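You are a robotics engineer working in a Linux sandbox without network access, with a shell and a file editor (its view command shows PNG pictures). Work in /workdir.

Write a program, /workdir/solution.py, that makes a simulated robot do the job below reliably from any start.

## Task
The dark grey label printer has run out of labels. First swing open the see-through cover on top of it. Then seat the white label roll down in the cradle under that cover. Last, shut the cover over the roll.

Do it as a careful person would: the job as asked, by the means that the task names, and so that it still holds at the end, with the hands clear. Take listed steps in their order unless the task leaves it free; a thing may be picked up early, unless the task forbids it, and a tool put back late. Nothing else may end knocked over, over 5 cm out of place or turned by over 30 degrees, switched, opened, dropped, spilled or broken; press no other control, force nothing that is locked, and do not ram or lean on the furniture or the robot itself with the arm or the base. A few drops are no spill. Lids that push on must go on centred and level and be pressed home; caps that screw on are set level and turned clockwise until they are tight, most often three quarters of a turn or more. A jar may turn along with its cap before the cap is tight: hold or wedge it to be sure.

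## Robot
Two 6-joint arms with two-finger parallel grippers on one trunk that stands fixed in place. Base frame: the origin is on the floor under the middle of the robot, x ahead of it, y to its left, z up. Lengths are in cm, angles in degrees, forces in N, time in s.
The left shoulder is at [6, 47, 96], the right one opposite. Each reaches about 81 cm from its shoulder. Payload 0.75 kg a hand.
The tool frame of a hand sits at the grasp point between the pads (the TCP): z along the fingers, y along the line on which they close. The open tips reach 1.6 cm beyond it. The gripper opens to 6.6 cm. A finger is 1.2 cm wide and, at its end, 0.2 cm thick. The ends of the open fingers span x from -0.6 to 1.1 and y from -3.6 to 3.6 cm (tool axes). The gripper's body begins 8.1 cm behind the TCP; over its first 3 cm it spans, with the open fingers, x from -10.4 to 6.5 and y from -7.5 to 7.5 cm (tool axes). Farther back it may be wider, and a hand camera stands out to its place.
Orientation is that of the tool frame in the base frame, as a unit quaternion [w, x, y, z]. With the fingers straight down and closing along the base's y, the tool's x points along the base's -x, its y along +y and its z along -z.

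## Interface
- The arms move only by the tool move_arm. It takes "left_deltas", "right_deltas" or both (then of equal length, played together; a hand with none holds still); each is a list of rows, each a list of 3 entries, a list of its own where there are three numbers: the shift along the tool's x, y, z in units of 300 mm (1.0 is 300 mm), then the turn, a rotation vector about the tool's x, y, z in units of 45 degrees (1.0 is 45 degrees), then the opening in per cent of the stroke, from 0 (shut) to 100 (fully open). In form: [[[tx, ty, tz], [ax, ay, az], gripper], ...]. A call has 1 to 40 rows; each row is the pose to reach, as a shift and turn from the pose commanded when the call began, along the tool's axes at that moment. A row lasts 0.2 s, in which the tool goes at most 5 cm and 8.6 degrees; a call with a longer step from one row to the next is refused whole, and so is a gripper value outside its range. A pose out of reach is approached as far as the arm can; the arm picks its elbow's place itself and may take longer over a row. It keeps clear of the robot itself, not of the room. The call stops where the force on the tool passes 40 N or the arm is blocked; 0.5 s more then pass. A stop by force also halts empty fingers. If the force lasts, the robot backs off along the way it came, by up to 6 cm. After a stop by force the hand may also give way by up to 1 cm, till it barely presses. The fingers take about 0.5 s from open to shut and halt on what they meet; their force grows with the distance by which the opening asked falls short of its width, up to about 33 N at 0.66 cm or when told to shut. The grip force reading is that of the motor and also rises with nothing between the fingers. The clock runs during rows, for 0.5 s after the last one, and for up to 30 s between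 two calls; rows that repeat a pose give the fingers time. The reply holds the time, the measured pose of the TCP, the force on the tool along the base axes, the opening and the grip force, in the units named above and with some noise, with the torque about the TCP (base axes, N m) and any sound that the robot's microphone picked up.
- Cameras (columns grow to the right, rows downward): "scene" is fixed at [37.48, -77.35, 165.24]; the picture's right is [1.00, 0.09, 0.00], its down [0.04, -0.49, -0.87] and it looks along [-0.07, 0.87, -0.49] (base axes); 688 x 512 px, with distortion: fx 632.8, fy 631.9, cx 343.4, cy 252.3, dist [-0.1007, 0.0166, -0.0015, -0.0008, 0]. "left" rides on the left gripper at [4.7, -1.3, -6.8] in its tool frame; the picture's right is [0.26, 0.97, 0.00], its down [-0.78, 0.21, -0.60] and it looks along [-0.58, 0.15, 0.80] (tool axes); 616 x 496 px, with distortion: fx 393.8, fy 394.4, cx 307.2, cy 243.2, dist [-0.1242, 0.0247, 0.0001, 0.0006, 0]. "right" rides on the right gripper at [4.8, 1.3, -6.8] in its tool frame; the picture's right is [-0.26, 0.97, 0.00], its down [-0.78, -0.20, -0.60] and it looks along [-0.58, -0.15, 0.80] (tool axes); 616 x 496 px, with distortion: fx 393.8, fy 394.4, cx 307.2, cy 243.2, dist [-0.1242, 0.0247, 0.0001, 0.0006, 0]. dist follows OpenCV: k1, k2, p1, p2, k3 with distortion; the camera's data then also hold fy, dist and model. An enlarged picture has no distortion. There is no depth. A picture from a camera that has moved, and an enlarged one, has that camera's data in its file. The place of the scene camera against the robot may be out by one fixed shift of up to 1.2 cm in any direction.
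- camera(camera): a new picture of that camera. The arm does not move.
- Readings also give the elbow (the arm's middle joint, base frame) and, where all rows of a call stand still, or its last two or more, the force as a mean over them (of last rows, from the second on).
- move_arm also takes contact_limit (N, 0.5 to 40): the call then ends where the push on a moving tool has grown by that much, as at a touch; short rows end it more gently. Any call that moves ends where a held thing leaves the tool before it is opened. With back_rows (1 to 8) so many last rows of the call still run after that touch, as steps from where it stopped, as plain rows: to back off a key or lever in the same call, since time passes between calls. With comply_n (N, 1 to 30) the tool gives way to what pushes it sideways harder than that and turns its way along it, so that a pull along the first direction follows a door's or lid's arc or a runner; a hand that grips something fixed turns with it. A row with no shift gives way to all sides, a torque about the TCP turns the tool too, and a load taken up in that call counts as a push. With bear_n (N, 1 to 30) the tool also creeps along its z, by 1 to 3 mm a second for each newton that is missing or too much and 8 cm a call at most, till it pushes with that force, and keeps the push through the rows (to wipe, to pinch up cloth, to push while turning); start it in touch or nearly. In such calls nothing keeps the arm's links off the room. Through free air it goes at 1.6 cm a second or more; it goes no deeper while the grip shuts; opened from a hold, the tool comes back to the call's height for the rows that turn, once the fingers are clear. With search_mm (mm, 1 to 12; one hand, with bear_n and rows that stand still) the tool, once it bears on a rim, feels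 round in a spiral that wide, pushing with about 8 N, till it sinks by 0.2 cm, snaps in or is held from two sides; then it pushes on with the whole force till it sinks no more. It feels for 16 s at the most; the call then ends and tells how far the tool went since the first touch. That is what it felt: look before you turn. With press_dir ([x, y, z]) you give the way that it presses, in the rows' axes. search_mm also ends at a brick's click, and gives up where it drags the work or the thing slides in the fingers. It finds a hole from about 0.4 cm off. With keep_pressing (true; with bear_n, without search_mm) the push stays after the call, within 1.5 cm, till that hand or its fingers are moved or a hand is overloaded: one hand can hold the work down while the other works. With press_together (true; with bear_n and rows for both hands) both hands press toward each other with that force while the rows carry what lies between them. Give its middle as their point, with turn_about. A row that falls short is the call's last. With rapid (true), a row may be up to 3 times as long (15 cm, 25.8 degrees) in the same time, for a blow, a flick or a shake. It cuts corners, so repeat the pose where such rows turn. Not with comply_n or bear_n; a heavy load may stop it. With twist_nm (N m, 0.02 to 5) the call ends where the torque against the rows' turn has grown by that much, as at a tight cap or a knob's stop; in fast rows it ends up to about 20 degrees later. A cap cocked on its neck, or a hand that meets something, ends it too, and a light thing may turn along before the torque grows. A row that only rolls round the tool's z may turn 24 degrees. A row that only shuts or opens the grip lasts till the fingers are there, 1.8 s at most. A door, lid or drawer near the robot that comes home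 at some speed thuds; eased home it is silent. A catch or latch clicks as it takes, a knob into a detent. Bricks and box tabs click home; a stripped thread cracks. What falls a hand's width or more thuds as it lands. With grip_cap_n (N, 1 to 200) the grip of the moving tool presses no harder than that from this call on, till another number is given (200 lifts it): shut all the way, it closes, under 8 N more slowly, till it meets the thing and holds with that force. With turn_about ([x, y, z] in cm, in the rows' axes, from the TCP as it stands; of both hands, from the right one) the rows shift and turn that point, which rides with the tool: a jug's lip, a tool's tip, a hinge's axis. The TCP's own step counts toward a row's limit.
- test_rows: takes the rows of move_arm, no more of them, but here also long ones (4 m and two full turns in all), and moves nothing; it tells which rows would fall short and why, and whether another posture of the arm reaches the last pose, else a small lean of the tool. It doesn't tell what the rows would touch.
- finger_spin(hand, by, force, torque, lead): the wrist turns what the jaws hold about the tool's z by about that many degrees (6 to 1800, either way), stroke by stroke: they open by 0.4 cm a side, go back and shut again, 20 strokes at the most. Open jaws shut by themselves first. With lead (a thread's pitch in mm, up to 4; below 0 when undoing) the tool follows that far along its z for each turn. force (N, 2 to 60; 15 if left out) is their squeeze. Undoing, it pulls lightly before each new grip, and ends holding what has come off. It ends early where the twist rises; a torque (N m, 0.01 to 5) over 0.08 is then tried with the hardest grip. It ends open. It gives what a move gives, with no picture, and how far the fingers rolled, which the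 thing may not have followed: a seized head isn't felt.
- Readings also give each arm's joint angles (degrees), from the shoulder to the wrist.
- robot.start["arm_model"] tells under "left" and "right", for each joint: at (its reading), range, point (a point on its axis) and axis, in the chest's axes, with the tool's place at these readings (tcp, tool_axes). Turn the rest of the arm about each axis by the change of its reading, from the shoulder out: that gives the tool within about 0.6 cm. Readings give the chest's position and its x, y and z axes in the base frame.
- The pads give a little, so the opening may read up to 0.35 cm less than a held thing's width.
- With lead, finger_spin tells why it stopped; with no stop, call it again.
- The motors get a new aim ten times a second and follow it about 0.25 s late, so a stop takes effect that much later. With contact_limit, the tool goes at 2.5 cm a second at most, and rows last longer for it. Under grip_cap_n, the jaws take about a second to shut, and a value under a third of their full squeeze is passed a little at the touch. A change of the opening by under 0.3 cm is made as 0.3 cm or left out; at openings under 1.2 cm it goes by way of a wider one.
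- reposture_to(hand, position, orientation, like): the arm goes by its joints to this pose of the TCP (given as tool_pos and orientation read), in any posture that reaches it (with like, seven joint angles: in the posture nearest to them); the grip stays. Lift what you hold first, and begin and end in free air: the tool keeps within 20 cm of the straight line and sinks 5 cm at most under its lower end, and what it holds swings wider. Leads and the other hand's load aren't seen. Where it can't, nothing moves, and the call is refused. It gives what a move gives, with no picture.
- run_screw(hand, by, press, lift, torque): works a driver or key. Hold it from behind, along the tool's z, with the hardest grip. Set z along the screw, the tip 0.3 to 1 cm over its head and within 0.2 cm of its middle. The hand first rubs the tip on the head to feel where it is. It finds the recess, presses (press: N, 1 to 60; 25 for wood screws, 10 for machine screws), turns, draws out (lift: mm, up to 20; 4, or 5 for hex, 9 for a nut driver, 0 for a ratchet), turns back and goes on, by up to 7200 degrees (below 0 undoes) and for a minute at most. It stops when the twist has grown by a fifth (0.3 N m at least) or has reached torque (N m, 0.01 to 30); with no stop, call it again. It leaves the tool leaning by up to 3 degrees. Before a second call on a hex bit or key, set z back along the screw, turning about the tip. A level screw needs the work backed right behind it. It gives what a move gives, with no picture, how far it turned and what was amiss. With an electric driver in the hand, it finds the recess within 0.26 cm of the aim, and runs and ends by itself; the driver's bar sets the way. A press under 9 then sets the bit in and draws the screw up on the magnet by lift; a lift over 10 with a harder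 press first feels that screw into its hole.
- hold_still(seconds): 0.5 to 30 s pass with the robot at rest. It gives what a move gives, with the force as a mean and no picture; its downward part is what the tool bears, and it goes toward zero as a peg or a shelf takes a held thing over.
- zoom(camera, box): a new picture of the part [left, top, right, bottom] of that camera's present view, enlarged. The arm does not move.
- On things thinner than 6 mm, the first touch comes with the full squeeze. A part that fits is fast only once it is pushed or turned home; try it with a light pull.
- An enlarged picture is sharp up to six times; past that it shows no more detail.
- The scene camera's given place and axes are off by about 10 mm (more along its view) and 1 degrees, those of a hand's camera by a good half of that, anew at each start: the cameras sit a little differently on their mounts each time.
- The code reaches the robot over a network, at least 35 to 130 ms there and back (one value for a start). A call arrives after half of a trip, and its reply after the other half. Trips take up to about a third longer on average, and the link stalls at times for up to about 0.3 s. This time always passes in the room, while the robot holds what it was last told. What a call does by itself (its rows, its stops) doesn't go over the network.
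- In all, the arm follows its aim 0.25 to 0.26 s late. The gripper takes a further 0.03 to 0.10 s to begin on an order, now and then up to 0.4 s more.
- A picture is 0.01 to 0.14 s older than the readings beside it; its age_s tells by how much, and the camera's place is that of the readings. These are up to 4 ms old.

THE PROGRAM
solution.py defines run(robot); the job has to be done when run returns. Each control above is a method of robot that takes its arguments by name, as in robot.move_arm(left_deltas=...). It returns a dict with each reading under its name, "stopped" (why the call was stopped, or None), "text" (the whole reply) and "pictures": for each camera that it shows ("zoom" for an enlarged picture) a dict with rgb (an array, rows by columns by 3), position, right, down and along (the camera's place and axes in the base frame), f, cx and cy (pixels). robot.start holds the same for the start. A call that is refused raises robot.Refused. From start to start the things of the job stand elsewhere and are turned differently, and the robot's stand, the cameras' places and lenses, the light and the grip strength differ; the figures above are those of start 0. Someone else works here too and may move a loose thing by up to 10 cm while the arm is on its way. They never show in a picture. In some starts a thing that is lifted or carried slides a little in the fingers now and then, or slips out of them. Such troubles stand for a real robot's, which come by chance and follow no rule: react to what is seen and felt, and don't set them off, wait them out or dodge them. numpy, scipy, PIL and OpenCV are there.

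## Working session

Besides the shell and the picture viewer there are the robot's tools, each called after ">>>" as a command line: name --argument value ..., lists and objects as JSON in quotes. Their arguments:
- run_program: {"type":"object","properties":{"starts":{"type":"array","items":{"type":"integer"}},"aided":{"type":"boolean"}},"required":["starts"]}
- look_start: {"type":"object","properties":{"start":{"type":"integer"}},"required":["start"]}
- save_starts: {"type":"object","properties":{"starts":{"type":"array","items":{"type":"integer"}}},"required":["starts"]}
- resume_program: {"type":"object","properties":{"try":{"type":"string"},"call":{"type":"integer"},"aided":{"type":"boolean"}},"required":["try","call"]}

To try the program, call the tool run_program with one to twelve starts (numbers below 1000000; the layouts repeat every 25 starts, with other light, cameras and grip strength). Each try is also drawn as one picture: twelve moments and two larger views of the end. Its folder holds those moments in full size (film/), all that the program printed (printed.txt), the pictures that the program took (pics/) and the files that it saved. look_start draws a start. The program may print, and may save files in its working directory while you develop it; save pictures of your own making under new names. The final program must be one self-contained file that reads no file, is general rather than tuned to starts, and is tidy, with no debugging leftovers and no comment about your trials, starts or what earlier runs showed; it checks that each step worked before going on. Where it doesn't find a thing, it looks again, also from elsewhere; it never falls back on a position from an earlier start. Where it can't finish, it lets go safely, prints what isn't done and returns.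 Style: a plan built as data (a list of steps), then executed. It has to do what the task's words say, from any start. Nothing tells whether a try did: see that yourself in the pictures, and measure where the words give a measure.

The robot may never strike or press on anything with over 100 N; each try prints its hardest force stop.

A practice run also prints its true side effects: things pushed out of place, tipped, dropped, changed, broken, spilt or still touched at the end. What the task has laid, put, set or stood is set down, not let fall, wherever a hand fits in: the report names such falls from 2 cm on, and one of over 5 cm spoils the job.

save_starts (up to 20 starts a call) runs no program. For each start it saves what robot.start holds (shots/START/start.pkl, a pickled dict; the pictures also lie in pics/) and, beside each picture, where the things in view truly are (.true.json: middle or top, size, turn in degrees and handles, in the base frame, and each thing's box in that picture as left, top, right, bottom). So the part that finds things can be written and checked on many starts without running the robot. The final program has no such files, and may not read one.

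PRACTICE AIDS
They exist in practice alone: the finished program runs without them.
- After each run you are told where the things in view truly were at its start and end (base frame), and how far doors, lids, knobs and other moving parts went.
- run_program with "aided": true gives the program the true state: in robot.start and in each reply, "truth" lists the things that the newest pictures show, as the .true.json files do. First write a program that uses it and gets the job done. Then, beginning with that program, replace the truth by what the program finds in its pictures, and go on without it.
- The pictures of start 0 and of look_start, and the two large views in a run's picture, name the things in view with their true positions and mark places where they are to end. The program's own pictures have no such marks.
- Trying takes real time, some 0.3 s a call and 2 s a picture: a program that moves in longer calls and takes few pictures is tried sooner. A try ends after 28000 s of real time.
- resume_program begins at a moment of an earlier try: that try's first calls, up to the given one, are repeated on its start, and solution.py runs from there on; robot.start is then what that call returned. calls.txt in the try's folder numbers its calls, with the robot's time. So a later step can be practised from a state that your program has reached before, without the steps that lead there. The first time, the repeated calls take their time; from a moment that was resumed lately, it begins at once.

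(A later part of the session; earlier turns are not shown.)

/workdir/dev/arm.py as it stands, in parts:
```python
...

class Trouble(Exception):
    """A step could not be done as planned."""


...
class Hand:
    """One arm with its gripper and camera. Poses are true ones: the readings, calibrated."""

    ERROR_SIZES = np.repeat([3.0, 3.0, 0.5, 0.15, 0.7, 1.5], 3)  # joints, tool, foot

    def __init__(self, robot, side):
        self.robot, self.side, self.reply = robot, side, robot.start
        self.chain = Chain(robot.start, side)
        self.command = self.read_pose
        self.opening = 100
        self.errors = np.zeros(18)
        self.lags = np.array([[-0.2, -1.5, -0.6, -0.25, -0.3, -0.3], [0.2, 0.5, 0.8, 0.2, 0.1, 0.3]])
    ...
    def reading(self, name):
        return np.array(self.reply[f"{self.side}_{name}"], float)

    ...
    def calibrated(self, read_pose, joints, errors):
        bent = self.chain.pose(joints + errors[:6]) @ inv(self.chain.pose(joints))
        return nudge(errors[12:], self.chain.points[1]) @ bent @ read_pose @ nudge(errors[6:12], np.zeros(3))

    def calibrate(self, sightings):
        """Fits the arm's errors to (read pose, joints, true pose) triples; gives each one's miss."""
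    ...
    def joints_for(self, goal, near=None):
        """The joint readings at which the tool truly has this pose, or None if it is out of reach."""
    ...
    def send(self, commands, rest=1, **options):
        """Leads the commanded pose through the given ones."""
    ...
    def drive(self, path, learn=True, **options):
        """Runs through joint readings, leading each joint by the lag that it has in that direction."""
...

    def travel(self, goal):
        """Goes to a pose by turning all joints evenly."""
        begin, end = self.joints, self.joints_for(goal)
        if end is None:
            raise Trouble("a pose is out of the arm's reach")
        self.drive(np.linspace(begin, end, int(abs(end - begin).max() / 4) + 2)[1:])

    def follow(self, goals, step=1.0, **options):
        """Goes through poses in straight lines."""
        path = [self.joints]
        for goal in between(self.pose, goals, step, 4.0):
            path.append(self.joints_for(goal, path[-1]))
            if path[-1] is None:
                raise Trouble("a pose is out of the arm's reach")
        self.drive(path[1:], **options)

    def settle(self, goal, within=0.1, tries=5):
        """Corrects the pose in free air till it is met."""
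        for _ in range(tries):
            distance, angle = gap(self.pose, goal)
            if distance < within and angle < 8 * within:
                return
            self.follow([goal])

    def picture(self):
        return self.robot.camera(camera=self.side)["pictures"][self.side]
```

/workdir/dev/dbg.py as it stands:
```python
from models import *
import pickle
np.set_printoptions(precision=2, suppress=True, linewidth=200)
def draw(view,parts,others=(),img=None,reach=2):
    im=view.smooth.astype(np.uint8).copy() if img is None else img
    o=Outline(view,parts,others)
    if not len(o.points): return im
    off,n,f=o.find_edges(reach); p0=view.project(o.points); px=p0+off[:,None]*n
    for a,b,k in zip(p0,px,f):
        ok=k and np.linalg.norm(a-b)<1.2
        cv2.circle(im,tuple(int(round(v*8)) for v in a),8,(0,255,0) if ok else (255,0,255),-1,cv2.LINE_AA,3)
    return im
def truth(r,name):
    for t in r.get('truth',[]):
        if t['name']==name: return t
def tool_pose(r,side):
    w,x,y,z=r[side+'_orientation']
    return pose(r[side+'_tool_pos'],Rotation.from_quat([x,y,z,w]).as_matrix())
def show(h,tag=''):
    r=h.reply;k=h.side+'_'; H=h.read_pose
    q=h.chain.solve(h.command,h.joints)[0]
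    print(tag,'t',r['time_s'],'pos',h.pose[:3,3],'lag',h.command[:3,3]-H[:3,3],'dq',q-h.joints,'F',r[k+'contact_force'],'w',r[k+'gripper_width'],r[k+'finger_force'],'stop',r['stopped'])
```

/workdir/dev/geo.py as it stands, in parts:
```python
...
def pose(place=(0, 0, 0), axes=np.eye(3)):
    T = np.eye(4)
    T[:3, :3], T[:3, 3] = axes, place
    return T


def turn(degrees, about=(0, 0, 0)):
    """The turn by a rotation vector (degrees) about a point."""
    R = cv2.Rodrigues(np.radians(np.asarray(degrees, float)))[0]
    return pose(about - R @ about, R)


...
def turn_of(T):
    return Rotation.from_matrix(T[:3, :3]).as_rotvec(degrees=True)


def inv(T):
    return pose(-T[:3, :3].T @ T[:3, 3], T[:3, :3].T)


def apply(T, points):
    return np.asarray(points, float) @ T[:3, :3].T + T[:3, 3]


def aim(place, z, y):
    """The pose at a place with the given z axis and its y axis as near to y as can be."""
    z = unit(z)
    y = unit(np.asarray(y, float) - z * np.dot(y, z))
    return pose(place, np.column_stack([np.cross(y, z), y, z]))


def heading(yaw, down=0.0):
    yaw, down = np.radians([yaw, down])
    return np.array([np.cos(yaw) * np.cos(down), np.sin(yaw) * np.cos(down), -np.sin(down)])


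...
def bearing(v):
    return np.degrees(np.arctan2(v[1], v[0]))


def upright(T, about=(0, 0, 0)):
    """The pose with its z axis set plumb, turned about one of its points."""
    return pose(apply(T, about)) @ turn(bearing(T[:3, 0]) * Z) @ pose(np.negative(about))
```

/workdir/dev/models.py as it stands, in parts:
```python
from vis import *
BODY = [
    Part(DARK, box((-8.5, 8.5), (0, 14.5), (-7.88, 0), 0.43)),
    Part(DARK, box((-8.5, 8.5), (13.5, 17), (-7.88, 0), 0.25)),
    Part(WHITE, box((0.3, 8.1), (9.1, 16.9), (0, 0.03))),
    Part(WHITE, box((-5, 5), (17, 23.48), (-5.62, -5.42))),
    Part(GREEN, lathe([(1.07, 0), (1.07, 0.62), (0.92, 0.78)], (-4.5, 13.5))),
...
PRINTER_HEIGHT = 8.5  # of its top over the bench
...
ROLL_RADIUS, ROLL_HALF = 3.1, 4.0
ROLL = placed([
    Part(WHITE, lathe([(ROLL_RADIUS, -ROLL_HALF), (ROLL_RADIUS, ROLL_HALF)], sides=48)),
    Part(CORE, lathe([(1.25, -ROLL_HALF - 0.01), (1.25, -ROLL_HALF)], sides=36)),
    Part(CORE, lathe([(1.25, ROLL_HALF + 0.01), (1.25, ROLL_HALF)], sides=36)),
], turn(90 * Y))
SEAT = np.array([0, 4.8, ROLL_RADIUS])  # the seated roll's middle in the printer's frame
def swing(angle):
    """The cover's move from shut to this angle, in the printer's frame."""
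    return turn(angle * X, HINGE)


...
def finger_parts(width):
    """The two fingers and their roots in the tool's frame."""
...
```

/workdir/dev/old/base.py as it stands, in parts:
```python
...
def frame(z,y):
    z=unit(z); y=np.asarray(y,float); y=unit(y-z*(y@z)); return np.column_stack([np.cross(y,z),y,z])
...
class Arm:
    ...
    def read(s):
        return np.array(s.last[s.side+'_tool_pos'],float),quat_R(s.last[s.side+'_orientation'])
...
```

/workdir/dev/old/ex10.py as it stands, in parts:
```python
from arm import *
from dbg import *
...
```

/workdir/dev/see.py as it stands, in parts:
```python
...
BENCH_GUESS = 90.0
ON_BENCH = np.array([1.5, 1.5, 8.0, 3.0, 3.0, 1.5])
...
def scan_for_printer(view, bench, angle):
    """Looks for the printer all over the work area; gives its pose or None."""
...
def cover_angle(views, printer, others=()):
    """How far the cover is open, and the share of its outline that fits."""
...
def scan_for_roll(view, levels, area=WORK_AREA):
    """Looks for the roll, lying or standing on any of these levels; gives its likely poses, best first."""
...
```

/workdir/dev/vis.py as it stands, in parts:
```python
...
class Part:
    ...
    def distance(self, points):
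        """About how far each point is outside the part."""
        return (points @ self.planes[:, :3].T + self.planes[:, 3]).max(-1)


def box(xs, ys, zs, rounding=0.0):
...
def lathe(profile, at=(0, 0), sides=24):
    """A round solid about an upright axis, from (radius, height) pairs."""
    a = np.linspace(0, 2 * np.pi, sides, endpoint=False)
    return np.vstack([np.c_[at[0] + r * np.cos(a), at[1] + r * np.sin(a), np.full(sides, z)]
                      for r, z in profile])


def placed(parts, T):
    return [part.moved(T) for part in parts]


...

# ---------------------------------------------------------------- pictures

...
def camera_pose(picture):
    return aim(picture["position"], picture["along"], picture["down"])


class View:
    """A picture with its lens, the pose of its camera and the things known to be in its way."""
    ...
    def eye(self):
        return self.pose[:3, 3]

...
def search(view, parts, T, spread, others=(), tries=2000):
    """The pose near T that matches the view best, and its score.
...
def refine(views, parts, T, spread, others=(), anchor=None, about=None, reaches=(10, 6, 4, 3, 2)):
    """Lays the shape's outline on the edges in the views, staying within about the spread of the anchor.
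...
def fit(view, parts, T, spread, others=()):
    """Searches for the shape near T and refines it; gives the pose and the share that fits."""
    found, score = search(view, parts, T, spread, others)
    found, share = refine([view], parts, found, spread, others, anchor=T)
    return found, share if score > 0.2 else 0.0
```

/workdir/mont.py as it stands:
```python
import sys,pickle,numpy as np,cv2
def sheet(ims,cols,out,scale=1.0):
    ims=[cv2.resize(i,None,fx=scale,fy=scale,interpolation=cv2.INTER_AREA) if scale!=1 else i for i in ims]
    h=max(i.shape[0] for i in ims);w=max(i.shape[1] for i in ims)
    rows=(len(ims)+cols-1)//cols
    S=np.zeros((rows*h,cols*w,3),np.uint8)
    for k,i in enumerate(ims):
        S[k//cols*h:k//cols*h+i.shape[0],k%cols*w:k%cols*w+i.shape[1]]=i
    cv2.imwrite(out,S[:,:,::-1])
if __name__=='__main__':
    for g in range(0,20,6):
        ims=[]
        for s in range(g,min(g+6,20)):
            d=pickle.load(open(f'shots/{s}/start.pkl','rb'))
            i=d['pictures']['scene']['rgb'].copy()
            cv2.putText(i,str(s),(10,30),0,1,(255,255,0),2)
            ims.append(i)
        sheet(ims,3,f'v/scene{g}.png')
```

```bash
cd /workdir/dev; python3 - <<'EOF'
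s=open('models.py').read()
s=s.replace("from vis import *\n","""from vis import *

# ---------------------------------------------------------------- the things' shapes

# The printer's frame: the origin in the middle of the top's back edge, y to its front, z up.
""")
s+='''

def hand_points(width):
    """Points all over the fingers, the gripper's body and the wrist, in the tool's frame."""
    fingers = [blade.corners for blade in finger_parts(width)[:2]]
    body = box(np.linspace(-3.2, 3.2, 3), np.linspace(-7.5, 7.5, 7), (-8.1, -11))
    cameras = np.vstack([box(np.linspace(-10.4, 6.5, 7), (-2.5, 2.5), (-8.1, -12)), box((4, 6.5), (-3.3, 2), (-6.5,))])
    return np.vstack([*fingers, body, cameras, lathe([(4.5, z) for z in range(-14, -25, -3)], sides=8)])
'''
open('models.py','w').write(s)
s=open('arm.py').read()
a=s.index("    def travel(self, goal):"); b=s.index("    def follow(")
s=s[:a]+'''    def travel(self, goal, room):
        """Goes to a pose by turning all joints evenly, leaning back on the way as far as needed for room."""
        begin, end = self.joints, self.joints_for(goal)
        if end is None:
            raise Trouble("a pose is out of the arm's reach")
        share = np.linspace(0, 1, int(abs(end - begin).max() / 4) + 6)[:, None]
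        needed = min(4.0, room(self.pose) - 0.3, room(goal) - 0.3)
        for lean in range(0, 50, 8):
            path = begin + share * (end - begin) - lean * np.sin(np.pi * share) * np.eye(6)[1]
            if all(room(self.calibrated(self.chain.pose(q), q, self.errors)) > needed for q in path):
                return self.drive(path[1:])
        raise Trouble("there is no free way for the arm")

'''+s[b:]
a=s.index("    def picture(self):")
s=s[:a]+'''    def set_opening(self, width, rest=4):
        self.opening = float(np.clip(100 * width / STROKE, 0, 100))
        self.send([self.command], rest)

    def picture(self):
        return self.robot.camera(camera=self.side)["pictures"][self.side]

    def view(self, picture=None):
        """The view of the hand's camera as the hand stands now."""
        T = self.pose
        return View(picture or self.picture(), T @ self.mount, placed(finger_parts(self.width), T))

    def looking(self, eye, target, side):
        """The tool's pose that puts the camera at the eye, with the target in view beyond the fingertips."""
        sight = (self.mount @ turn(15 * X))[:3, 2]
        axes = aim(eye, np.subtract(target, eye), side) @ inv(aim(np.zeros(3), sight, Y))
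        return axes @ pose(-self.mount[:3, 3])

    def find_mount(self, pictures):
        """Finds where the camera sits on the hand from the open fingers in several of its pictures."""
        mean = dict(pictures[0], rgb=np.mean([picture["rgb"] for picture in pictures], axis=0))
        view, fingers, spread = View(mean, self.drawn_mount), finger_parts(STROKE), np.repeat([0.6, 0.55], 3)
        T = search(view, fingers[:2], np.eye(4), spread)[0]
        T, share = refine([view], fingers, T, spread, anchor=np.eye(4))
        if share < 0.6:
            raise Trouble("the fingers can't be made out")
        self.mount = inv(T) @ self.drawn_mount
'''
s=s.replace('''class Trouble(Exception):''','''STROKE = 6.6


class Trouble(Exception):''')
open('arm.py','w').write(s)
EOF
cat > job.py <<'EOF'
from arm import *
from see import *

# ---------------------------------------------------------------- where the hand goes

# Camera place, what it looks at and the way of the tool's y, in the printer's frame.
SURVEY = [
    ((-7, 28, 20), (0, 11, 0), (1, 0.3, 0)),
    ((-15, 17, 21), (0, 10, 0), (0.4, 1, 0)),
    ((-22, 14, 16), (0, 10, 0), (0, 1, 0)),
    ((-22, 12, 22), (0, 10, 0), (0, -1, 0)),
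    ((-22, 3, 17), (0, 10, 2), (0, -1, 0)),
    ((-21, 14, 13), (0, 10, 2), (0, -1, 0)),
]
OVER_CRADLE = (-20, 11, 14), (0, 6, 2), (0, 1, 0)
UNSURE = np.array([4.0, 4.0, 4.0, 2.0, 2.0, 2.0])


def crank(angle, out=0.0):
    """The fingers, from the side, in the corner under the cover's top and front."""
    T = aim((-3.9, 7.65, 5.3), heading(-3), Z)
    T = swing(angle) @ turn(10 * X, T[:3, 3]) @ T
    return turn(-0.2 * angle * Z, T[:3, 3]) @ T @ pose((0, 0, -1.6 - out))


def pin(angle, out=0.0):
    """The shut fingers, from the side, against the outside of the cover's top."""
    return aim(apply(swing(angle), (-3.7, 8.0, 7.9)), heading(-3 - 0.25 * angle, 5), Z) @ pose((-0.35, 0, -1.6 - out))


def thumb(height):
    """The shut fingers over the front of the cover's top."""
    return aim((0, 8.3, 7 + height), heading(-45, 45), Z) @ pose((-0.35, 0, -1.6))


def grasp(lean):
    """The tool in the roll's frame: across the roll, leaning toward its near end."""
    return aim((0.3, 0, 0.8), heading(0, 90 - lean), Y)


# ---------------------------------------------------------------- the job

class Job:
    """What is known of the things, and the steps that deal with them."""

    def __init__(self, robot):
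        self.robot, self.hand = robot, Hand(robot, "left")
        self.printer, self.angle = None, 0.0
        self.roll, self.grip = None, None
        self.scene_fix = np.eye(4)

    @property
    def bench(self):
        return BENCH_GUESS if self.printer is None else self.printer[2, 3] - PRINTER_HEIGHT

    def printer_parts(self):
        return [] if self.printer is None else placed(printer_parts(self.angle), self.printer)

    def room(self):
        """Gives the function that tells how far the hand at a pose is from the things around it."""
        points, things = hand_points(self.hand.width), self.printer_parts()
        if self.grip is not None:
            points = np.vstack([points, apply(self.grip, ROLL[0].corners[::4])])
        elif self.roll is not None:
            things += placed(ROLL[:1], self.roll)

        def at(T):
            moved = apply(T, points)
            return min([moved[:, 2].min() - self.bench] + [part.distance(moved).min() for part in things])
        return at

    def travel(self, goal):
        self.hand.travel(goal, self.room())

    def scene_view(self):
        picture = self.robot.camera(camera="scene")["pictures"]["scene"]
        return View(picture, self.scene_fix @ camera_pose(picture))

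    def find_printer(self):
        T = scan_for_printer(self.scene_view(), self.bench, self.angle)
        if T is None:
            raise Trouble("the printer is nowhere to be seen")
        self.printer = upright(T)

    def survey(self):
        """Looks at the printer from several sides, which tells both its place and the arm's errors."""
        hand, parts = self.hand, printer_parts(self.angle)
        pictures, sightings = [], []
        for place in SURVEY:
            self.travel(self.printer @ hand.looking(*place))
            pictures.append(hand.picture())
            view = hand.view(pictures[-1])
            T, share = fit(view, parts, self.printer, UNSURE)
            note("survey", share, T[:3, 3], turn_of(T))
            if share > 0.5:
                sightings.append((hand.read_pose, hand.joints, inv(T) @ view.pose))
                if len(sightings) == 1:
                    self.printer = upright(T, SEAT)
        if len(sightings) < 4:
            raise Trouble("the printer is not where it was seen")
        hand.find_mount(pictures)
        for _ in range(3):
            misses = hand.calibrate([(read, joints, self.printer @ camera @ inv(hand.mount)) for read, joints, camera in sightings])
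            seen = [hand.calibrated(read, joints, hand.errors * np.repeat([1, 1, 0], 6)) @ hand.mount @ inv(camera) for read, joints, camera in sightings]
            self.printer = upright(seen[2], SEAT) if _ < 2 else self.printer
        note("calibration", misses, hand.errors, self.printer[:3, 3], turn_of(self.printer))
        if misses.max() > 0.5:
            raise Trouble("the looks at the printer don't agree")
        view = self.scene_view()
        T, share = fit(view, parts, self.printer, ON_BENCH)
        self.scene_fix = self.printer @ inv(T) @ self.scene_fix

    def look_at_printer(self):
        view = self.hand.view()
        T, share = refine([view], printer_parts(self.angle), self.printer, UNSURE)
        self.angle, fits = cover_angle([view], T)
        T, share = refine([view], printer_parts(self.angle), T, UNSURE, reaches=(3, 2))
        note("printer", share, apply(inv(self.printer) @ T, SEAT) - SEAT, turn_of(inv(self.printer) @ T), "cover", self.angle, fits)
        self.printer = upright(T, SEAT)

    def unlatch(self):
        hand = self.hand
        hand.opening = 0
        self.travel(self.printer @ crank(0, 8))
        for out in (3, 0):
            hand.follow([self.printer @ crank(0, out)])
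            hand.settle(self.printer @ crank(0, out))
        hand.set_opening(2.3)
        note("pry", hand.width, hand.reply.get("heard"))
        if hand.width < 1.6:
            raise Trouble("the cover's catch holds")
        hand.set_opening(0)

    def swing_open(self):
        hand = self.hand
        hand.follow([self.printer @ crank(angle) for angle in np.linspace(10, 96, 18)], 0.7, learn=False)
        hand.follow([self.printer @ crank(88), self.printer @ crank(88, 8)], learn=False)
        self.angle = 90
        hand.opening = 100
        self.travel(self.printer @ hand.looking(*OVER_CRADLE))
        self.look_at_printer()

    def find_roll(self):
        view = self.scene_view()
        view.others += self.printer_parts()
        self.roll = scan_for_roll(view, [self.bench])[0][0]
        if self.roll[:3, 0] @ heading(-20) < 0:
            self.roll = self.roll @ turn(180 * Z)
        self.roll = pose((*self.roll[:2, 3], self.bench + ROLL_RADIUS)) @ turn(bearing(self.roll[:3, 0]) * Z)

    def look_at_roll(self, spread):
        view = self.hand.view()
        view.others += self.printer_parts()
        T, share = fit(view, ROLL, self.roll, spread)
        note("roll", share, apply(inv(self.roll), T[:3, 3]), turn_of(inv(self.roll) @ T))
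        self.roll = pose(T[:3, 3]) @ turn(bearing(T[:3, 0]) * Z)

    def pick_up(self):
        hand = self.hand
        self.travel(self.roll @ hand.looking((-15, 0, 11), (0, 0, 0), Y))
        self.look_at_roll(np.array([0, 2, 10, 2, 2, 1.0]))
        hover = pose((-4, 0, 4.5)) @ grasp(35)
        hand.follow([self.roll @ hover], 2)
        hand.settle(self.roll @ hover, 0.2)
        self.look_at_roll(np.array([0, 1, 2, 0.5, 0.5, 0.5]))
        for above in (2.5, 0):
            goal = self.roll @ pose((-0.7 * above, 0, above)) @ grasp(35)
            hand.follow([goal])
            hand.settle(goal)
            hand.picture()
        self.grip = inv(hand.pose) @ self.roll
        hand.set_opening(0, 6)
        note("grip", hand.width, hand.reading("finger_force"))
        hand.picture()
        hand.follow([pose(6 * Z) @ hand.pose], 1.5)
        hand.picture()

    def seat(self):
        hand = self.hand
        tilt = turn(-17 * X)

        def over(height):
            return self.printer @ pose(SEAT) @ tilt @ pose(height * Z) @ inv(self.grip)

        self.travel(over(12))
        hand.picture()
        for height in (6, 4.6, 3, 1.5, 0.1):
            hand.follow([over(height)], 0.7)
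            hand.settle(over(height))
            hand.picture()
            note("height", height, (inv(self.printer) @ hand.pose @ self.grip)[:3, 3] - SEAT)
        hand.set_opening(STROKE)
        self.roll, self.grip = self.printer @ pose(SEAT), None
        hand.follow([pose(7 * apply(tilt, Z)) @ hand.pose])
        self.travel(self.printer @ hand.looking(*OVER_CRADLE))
        hand.picture()

    def swing_down(self):
        hand = self.hand
        hand.opening = 0
        self.travel(self.printer @ pin(99, 7))
        hand.settle(self.printer @ pin(99, 7), 0.3)
        hand.follow([self.printer @ pin(99)])
        hand.follow([self.printer @ pin(angle) for angle in np.linspace(92, 5, 18)], 0.7, learn=False)
        self.angle = 7
        hand.follow([pose(4 * Z) @ hand.pose], 2)

    def press_shut(self):
        hand = self.hand
        hand.follow([self.printer @ thumb(5), self.printer @ thumb(2)], 2)
        hand.follow([self.printer @ thumb(0)], 0.5, learn=False)
        for _ in range(9):
            hand.send([pose(-0.5 * Z) @ hand.command, pose(-Z) @ hand.command])
            note("press", (inv(self.printer) @ hand.pose)[:3, 3] - thumb(0)[:3, 3], hand.reading("contact_force"), hand.reply.get("heard"))
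            if hand.reply.get("heard") or hand.reply["stopped"]:
                break
        hand.send([pose(6 * Z) @ hand.read_pose])
        self.angle = 0

    def stand_clear(self):
        self.hand.opening = 100
        self.travel(self.printer @ self.hand.looking(*SURVEY[-1]))
        self.look_at_printer()


def run(robot):
    job = Job(Logged(robot))
    try:
        for step in (job.find_printer, job.survey, job.unlatch, job.swing_open, job.find_roll, job.pick_up, job.seat, job.swing_down, job.press_shut, job.stand_clear):
            job.robot.mark(step.__name__, job)
            step()
    finally:
        job.robot.mark("end", job)
        job.robot.save()
EOF
cat >> dbg.py <<'EOF'
NOTES=[]
def note(*a):
    s=' '.join(('%.2f'%x if isinstance(x,(float,np.floating)) else str(x)) for x in a)
    NOTES.append(s); LOG.append(dict(kind='note',text=s))
LOG=[]
class Logged:
    def __init__(self,robot):
        self.robot=robot; self.start=robot.start; self.Refused=robot.Refused; self.n=0; self.job=None
        LOG.append(dict(kind='start',n=0,reply={k:v for k,v in robot.start.items() if k!='pictures'}))
    def mark(self,name,job):
        self.job=job; note('--',name,'call',self.n)
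    def __getattr__(self,name):
        def call(**kw):
            r=getattr(self.robot,name)(**kw); self.n+=1
            e=dict(kind=name,n=self.n,kw=kw,reply={k:v for k,v in r.items() if k not in('pictures','arm_model')})
            j=self.job
            if j is not None:
                h=j.hand
                e['state']=dict(errors=h.errors.copy(),mount=h.mount.copy(),command=h.command.copy(),lags=h.lags.copy(),printer=j.printer,angle=j.angle,roll=j.roll,grip=j.grip,scene_fix=j.scene_fix)
            LOG.append(e)
            if r.get('stopped') or r.get('heard'): note('!!',self.n,r.get('stopped'),r.get('heard'))
            return r
        return call
    def save(self):
        pickle.dump(LOG,open('log.pkl','wb')); open('notes.txt','w').write('\n'.join(NOTES)+'\n')
EOF
sed -i 's/^from arm import \*$/from arm import *\nfrom dbg import */' job.py
cat > mkd.sh <<'EOF'
#!/bin/bash
cd /workdir/dev; ./mk.sh geo.py vis.py models.py see.py arm.py dbg.py job.py; python3 -m py_compile ../solution.py
EOF
chmod +x mkd.sh; ./mkd.sh; export OMP_NUM_THREADS=1; python3 - <<'EOF'
from job import *
class R: pass
r=R(); r.start=pickle.load(open('../shots/8/start.pkl','rb'))
h=Hand(r,'left'); P=pose((48,-5,98.5))
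for n,T in [('crank0',crank(0)),('crank96',crank(96)),('pin99',pin(99)),('pin5',pin(5)),('thumb',thumb(0)),('thumb5',thumb(5)),('look',h.looking(*OVER_CRADLE)),('seat',pose(SEAT)@turn(-17*X)@grasp(35)),('seat12',pose(SEAT)@turn(-17*X)@pose(12*Z)@grasp(35))]:
    print(n,h.joints_for(P@T))
EOF
```

```text
crank0 [  69.04   30.3    89.49 -101.92   69.18   21.85]
crank96 [ 70.82  42.31  61.18 -96.75  52.88 -91.27]
pin99 [ 69.4   43.49  58.14 -95.55  41.75  11.82]
pin5 [ 68.8   26.62  85.3  -94.99  64.6   21.88]
thumb [ 46.96  19.07  74.08  -2.14  41.88 -87.06]
thumb5 [ 46.96  19.41  64.01  -1.82  51.62 -87.52]
look [ 63.4    9.72  78.69 -26.7   60.72  58.14]
seat [ 53.81  35.54  52.43 -21.79  59.77  64.75]
seat12 [ 51.41  35.23  30.32 -17.62  80.13  54.39]
```

```bash
cd /workdir/dev; python3 - <<'EOF'
s=open('job.py').read()
s=s.replace("self.travel(over(12))","self.travel(pose(self.printer[:3, :3] @ (-6, 3, 0)) @ over(8))")
open('job.py','w').write(s)
EOF
./mkd.sh
```

```text
(no output)
```

>>> run_program --starts '[8,0]' --aided true

```text
start 8: the program ran to its end; ended at 178 s after 100 calls; force stops 0; side effects: none; picture: runs/013_start8/film.png
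truly, at the start (base frame, cm): label printer roll cover middle [48.0, 1.1, 104.2], turned to -0.0 degrees (shut 0.0, open 90.0); label roll middle [46.5, 32.6, 93.1], turned -159.0 degrees; label printer roll cradle top [48.0, -0.2, 98.5], turned -180.0 degrees; label printer print button middle [43.5, 8.5, 98.8], slid to -0.0 (shut 0.0, open 0.4); label printer product dial middle [52.2, 8.0, 99.6], turned to 0.0 degrees (shut 0.0, open 120.0); label printer middle [48.0, 6.7, 96.2], turned -180.0 degrees; label printer cord middle [53.3, -7.1, 92.0]
truly, at the end (base frame, cm): label printer roll cover middle [48.0, 1.2, 104.2], turned to -0.0 degrees (shut 0.0, open 90.0); label roll middle [48.1, -0.1, 101.6], turned 180.0 degrees; label printer roll cradle top [48.0, -0.1, 98.5], turned -180.0 degrees; label printer print button middle [43.5, 8.6, 98.9], slid to -0.0 (shut 0.0, open 0.4); label printer middle [48.0, 6.8, 96.2], turned -180.0 degrees; label printer product dial middle [52.2, 8.1, 99.6], turned to 0.0 degrees (shut 0.0, open 120.0); label printer cord middle [53.3, -7.1, 92.0]; wax marker middle [61.2, -17.3, 91.3], turned -158.0 degrees; label printer plug middle [69.9, -8.0, 92.1], turned -89.0 degrees
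truly, parts that move: label printer roll cover turns from 0 (shut) to 90 (open) degrees: -0 at the start, -0 to 90 on the way, -0 at the end; label printer print button slides from 0 (shut) to 4 (open) mm: -0 at the start, -0 to -0 on the way, -0 at the end; label printer product dial turns from 0 (shut) to 120 (open) degrees: 0 at the start, 0 to 0 on the way, 0 at the end; briquette press ram slides from -2 (shut) to 50 (open) mm: 0 at the start, 0 to 0 on the way, 0 at the end; wipes tub lid turns from 0 (shut) to 120 (open) degrees: -0 at the start, -0 to -0 on the way, -0 at the end

start 0: the program ran to its end; ended at 184 s after 96 calls; force stops 0; side effects: none; picture: runs/013_start0/film.png
truly, at the start (base frame, cm): label printer roll cover middle [43.0, 6.1, 104.2], turned to -0.0 degrees (shut 0.0, open 90.0); label roll middle [37.4, 44.8, 93.1], turned -50.0 degrees; label printer roll cradle top [43.0, 4.8, 98.5], turned -180.0 degrees; label printer print button middle [38.5, 13.5, 98.8], slid to -0.0 (shut 0.0, open 0.4); label printer middle [43.0, 11.7, 96.2], turned -180.0 degrees; briquette press ram middle [68.0, 40.5, 109.2], slid to 0.0 (shut -0.2, open 5.0); folded newspaper middle [69.7, -34.5, 114.9], turned -90.0 degrees; folded newspaper middle [69.8, -35.0, 112.7], turned 88.0 degrees; folded newspaper middle [69.8, -34.9, 110.5], turned -92.0 degrees; rumpled newspaper middle [69.0, -56.5, 104.6], turned -90.0 degrees; rumpled newspaper middle [70.0, -34.5, 116.9], turned -87.0 degrees; folded newspaper middle [69.5, -56.6, 101.8], turned -90.0 degrees; folded newspaper middle [70.1, -34.9, 106.2], turned -88.0 degrees; folded newspaper middle [70.4, -34.1, 108.4], turned 90.0 degrees; folded newspaper middle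 [70.3, -34.3, 104.0], turned -92.0 degrees; folded newspaper middle [69.6, -57.1, 99.6], turned -88.0 degrees
truly, at the end (base frame, cm): label printer roll cover middle [43.1, 6.1, 104.2], turned to -0.0 degrees (shut 0.0, open 90.0); label roll middle [43.2, 4.8, 101.6], turned 2.0 degrees; label printer roll cradle top [43.2, 4.7, 98.5], turned -179.0 degrees; label printer print button middle [38.4, 13.3, 98.9], slid to -0.0 (shut 0.0, open 0.4); label printer middle [43.0, 11.7, 96.2], turned -179.0 degrees; label printer product dial middle [47.1, 13.0, 99.6], turned to 0.0 degrees (shut 0.0, open 120.0); label printer cord middle [48.6, -2.2, 92.2]; wax marker middle [56.2, -12.3, 91.3], turned -158.0 degrees; folded newspaper middle [69.7, -34.5, 114.9], turned -90.0 degrees; folded newspaper middle [69.8, -35.0, 112.7], turned 88.0 degrees; folded newspaper middle [69.8, -34.9, 110.5], turned -92.0 degrees; rumpled newspaper middle [69.0, -56.5, 104.6], turned -90.0 degrees; rumpled newspaper middle [70.0, -34.5, 116.9], turned -87.0 degrees; folded newspaper middle [69.5, -56.6, 101.8], turned -90.0 degrees; folded newspaper middle [70.1, -34.9, 106.2], turned -88.0 degrees; label printer plug middle [65.1, -3.0, 92.1], turned -89.0 degrees
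truly, parts that move: label printer roll cover turns from 0 (shut) to 90 (open) degrees: -0 at the start, -0 to 90 on the way, -0 at the end; label printer print button slides from 0 (shut) to 4 (open) mm: -0 at the start, -0 to -0 on the way, -0 at the end; briquette press ram slides from -2 (shut) to 50 (open) mm: 0 at the start, 0 to 0 on the way, 0 at the end; label printer product dial turns from 0 (shut) to 120 (open) degrees: 0 at the start, 0 to 0 on the way, 0 at the end; wipes tub lid turns from 0 (shut) to 120 (open) degrees: -0 at the start, -0 to -0 on the way, -0 at the end
```

```bash
cd /workdir; cat runs/013_start8/notes.txt; cat runs/013_start0/notes.txt; ls runs/013_start8/pics/*left.png; python3 -c "
from mont import sheet
import cv2,glob
f=sorted(glob.glob('runs/013_start8/pics/*left.png'))[7:]
ims=[cv2.imread(n)[:,:,::-1] for n in f]
sheet(ims,4,'v/a.png',0.62)
"
```

```text
-- find_printer call 0
-- survey call 1
survey 0.88 [48.15 -4.68 98.76] [-0.99  4.55  3.99]
survey 0.92 [48.37 -3.96 97.93] [-0.95  3.78  4.78]
survey 0.91 [48.78 -3.12 97.38] [-1.81  3.7   5.39]
survey 0.99 [48.93 -2.94 97.43] [-3.62  2.1   4.73]
survey 0.96 [48.88 -3.39 97.5 ] [-3.9   0.79  3.77]
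survey 0.88 [49.88 -2.4  98.29] [-4.55  1.37  4.56]
calibration [0.05 0.08 0.04 0.1  0.1  0.07] [-2.72  0.19 -0.51 -2.37 -2.05 -5.31  0.03 -0.08  0.07 -0.    0.   -0.02 -0.08  0.21  0.11  0.   -0.    0.09] [52.1  -1.99 98.66] [0.   0.   3.72]
-- unlatch call 15
pry 2.24 None
-- swing_open call 26
printer 0.94 [-0.03  0.14  0.02] [ 0.04 -0.04 -0.63] cover 89.92 0.86
-- find_roll call 31
-- pick_up call 32
roll 1.00 [-0.04 -0.99 -0.07] [ 0.   -0.03  3.53]
roll 1.00 [0.   0.02 0.  ] [-0.   -0.06  0.13]
grip 6.11 32.5
-- seat call 48
height 6 [0.02 1.81 5.86]
height 4.60 [0.   1.29 4.41]
height 3 [-0.08  0.77  3.11]
height 1.50 [-0.02  0.4   1.49]
height 0.10 [0.05 0.04 0.03]
-- swing_down call 87
-- press_shut call 91
press [ 0.08 -0.26  0.38] [10.1 -8.9 18.7] None
press [ 0.08 -0.24  0.35] [ 8.1 -6.1 21.4] None
press [ 0.09 -0.22  0.3 ] [ 8.5 -6.6 25.3] None
!! 97 None click
press [ 0.16 -0.17  0.09] [ 3.3 -3.  26.8] click
-- stand_clear call 98
printer 0.87 [ 0.06 -0.05  0.01] [0.06 0.03 0.8 ] cover -0.01 0.73
-- end call 100
-- find_printer call 0
-- survey call 1
survey 0.90 [ 41.38   0.34 100.27] [-2.29  3.19 -0.95]
survey 0.92 [40.63  0.65 98.55] [-1.08  4.75 -0.83]
survey 0.91 [41.23  1.69 96.86] [0.17 5.21 0.82]
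survey 0.94 [42.76  3.1  96.68] [1.28 3.62 2.89]
survey 0.93 [42.77  2.85 96.75] [1.21 3.85 3.22]
survey 0.90 [44.18  3.94 97.47] [0.48 2.3  4.93]
calibration [0.06 0.04 0.06 0.06 0.11 0.05] [ 2.11  0.51 -0.31 -4.21 -1.53  0.82  0.11 -0.21 -0.02  0.   -0.   -0.06  0.12 -0.36 -0.09  0.09  0.01 -0.17] [42.92 -0.13 98.46] [ 0.    0.   -0.81]
-- unlatch call 15
pry 2.01 None
-- swing_open call 26
printer 0.94 [-0.08  0.09 -0.02] [ 0.03  0.   -0.66] cover 89.92 0.86
-- find_roll call 31
-- pick_up call 32
roll 1.00 [ 0.75 -0.37  0.01] [-0.   -0.34 -1.19]
roll 0.97 [-0.01 -0.03  0.01] [-0.   -0.34  0.14]
grip 6.10 33.4
-- seat call 51
height 6 [0.05 1.76 5.91]
height 4.60 [0.16 1.35 4.49]
height 3 [-0.14  0.92  2.74]
height 1.50 [0.05 0.48 1.36]
height 0.10 [0.04 0.09 0.13]
-- swing_down call 86
-- press_shut call 90
!! 93 None click
press [-0.1  -0.46  0.15] [ 5.8 -8.  16. ] click
-- stand_clear call 94
printer 0.85 [ 0.21 -0.21  0.06] [-0.11 -0.02  2.04] cover -0.00 0.67
-- end call 96
runs/013_start8/pics/000_left.png
runs/013_start8/pics/004_left.png
runs/013_start8/pics/007_left.png
runs/013_start8/pics/009_left.png
runs/013_start8/pics/013_left.png
runs/013_start8/pics/016_left.png
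runs/013_start8/pics/019_left.png
runs/013_start8/pics/041_left.png
runs/013_start8/pics/045_left.png
runs/013_start8/pics/048_left.png
runs/013_start8/pics/050_left.png
runs/013_start8/pics/056_left.png
runs/013_start8/pics/059_left.png
runs/013_start8/pics/061_left.png
runs/013_start8/pics/064_left.png
runs/013_start8/pics/072_left.png
runs/013_start8/pics/080_left.png
runs/013_start8/pics/088_left.png
runs/013_start8/pics/096_left.png
runs/013_start8/pics/101_left.png
runs/013_start8/pics/106_left.png
runs/013_start8/pics/123_left.png
```

View /workdir/v/a.png

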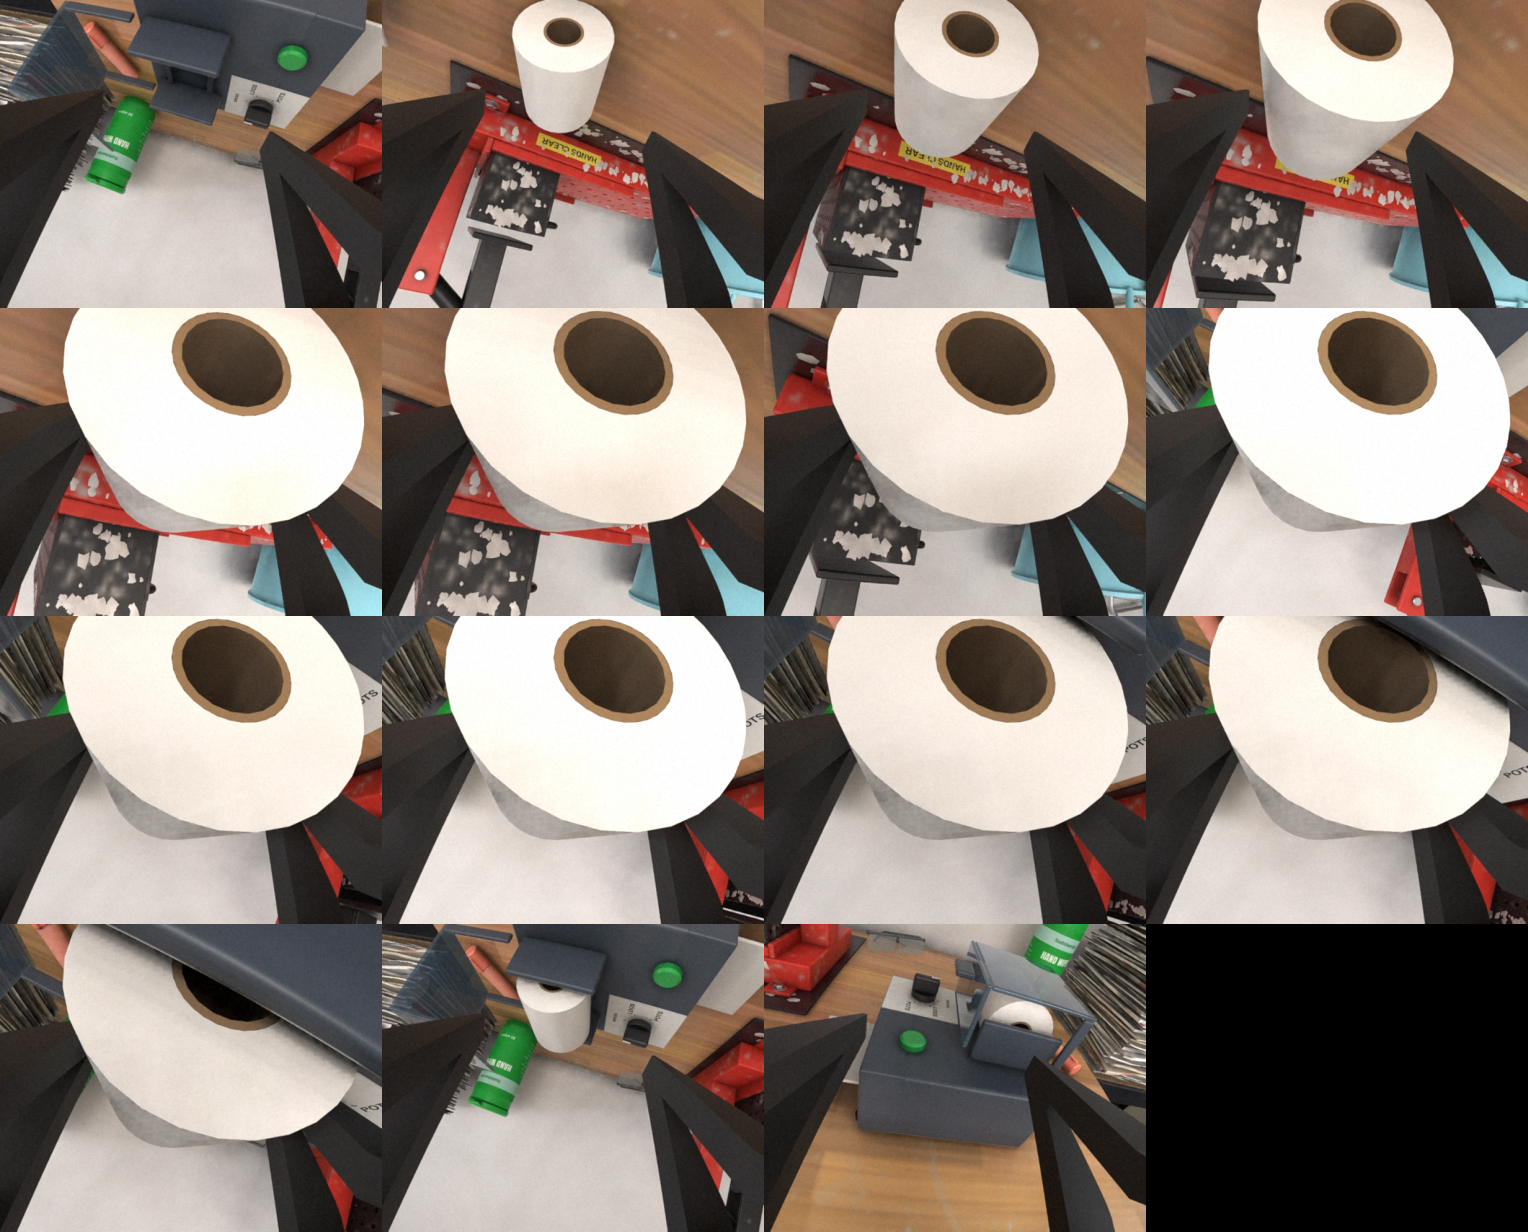

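```bash
cd /workdir/dev; python3 - <<'EOF'
s=open('dbg.py').read()
s=s.replace("""        self.job=job; note('--',name,'call',self.n)
""","""        self.job=job; t=''
        if 'truth' in self.start and self.n>5:
            r=self.camera(camera='scene'); t=brief(r)
        note('--',name,'call',self.n,t)
""")
s+='''
def brief(r):
    c,p,o=truth(r,'label printer roll cover'),truth(r,'label printer'),truth(r,'label roll')
    return 'T: cover %s printer %s roll %s'%(c and c['now'],p and (p['centre'][:2],p['yaw']),o and (o['centre'],o['yaw'],o['tilt']))
'''
open('dbg.py','w').write(s)
s=open('job.py').read()
a=s.index("        for _ in range(3):\n            misses"); b=s.index('        note("calibration"')
s=s[:a]+"        misses = hand.calibrate([(read, joints, self.printer @ camera @ inv(hand.mount)) for read, joints, camera in sightings])\n"+s[b:]
s=s.replace('''            note("survey", share, T[:3, 3], turn_of(T))\n''','''            note("survey", share)\n''')
s=s.replace('''            hand.settle(over(height))
            hand.picture()
''','''            hand.settle(over(height))
            if height in (6, 0.1):
                hand.picture()
''').replace('''            hand.settle(goal)
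            hand.picture()
''','''            hand.settle(goal)
''')
open('job.py','w').write(s)
s=open('arm.py').read()
s=s.replace("[3.0, 3.0, 0.5, 0.15, 0.7, 1.5]","[3.0, 3.0, 0.5, 0.15, 0.7, 4.0]")
open('arm.py','w').write(s)
EOF
./mkd.sh
```

```text
(no output)
```

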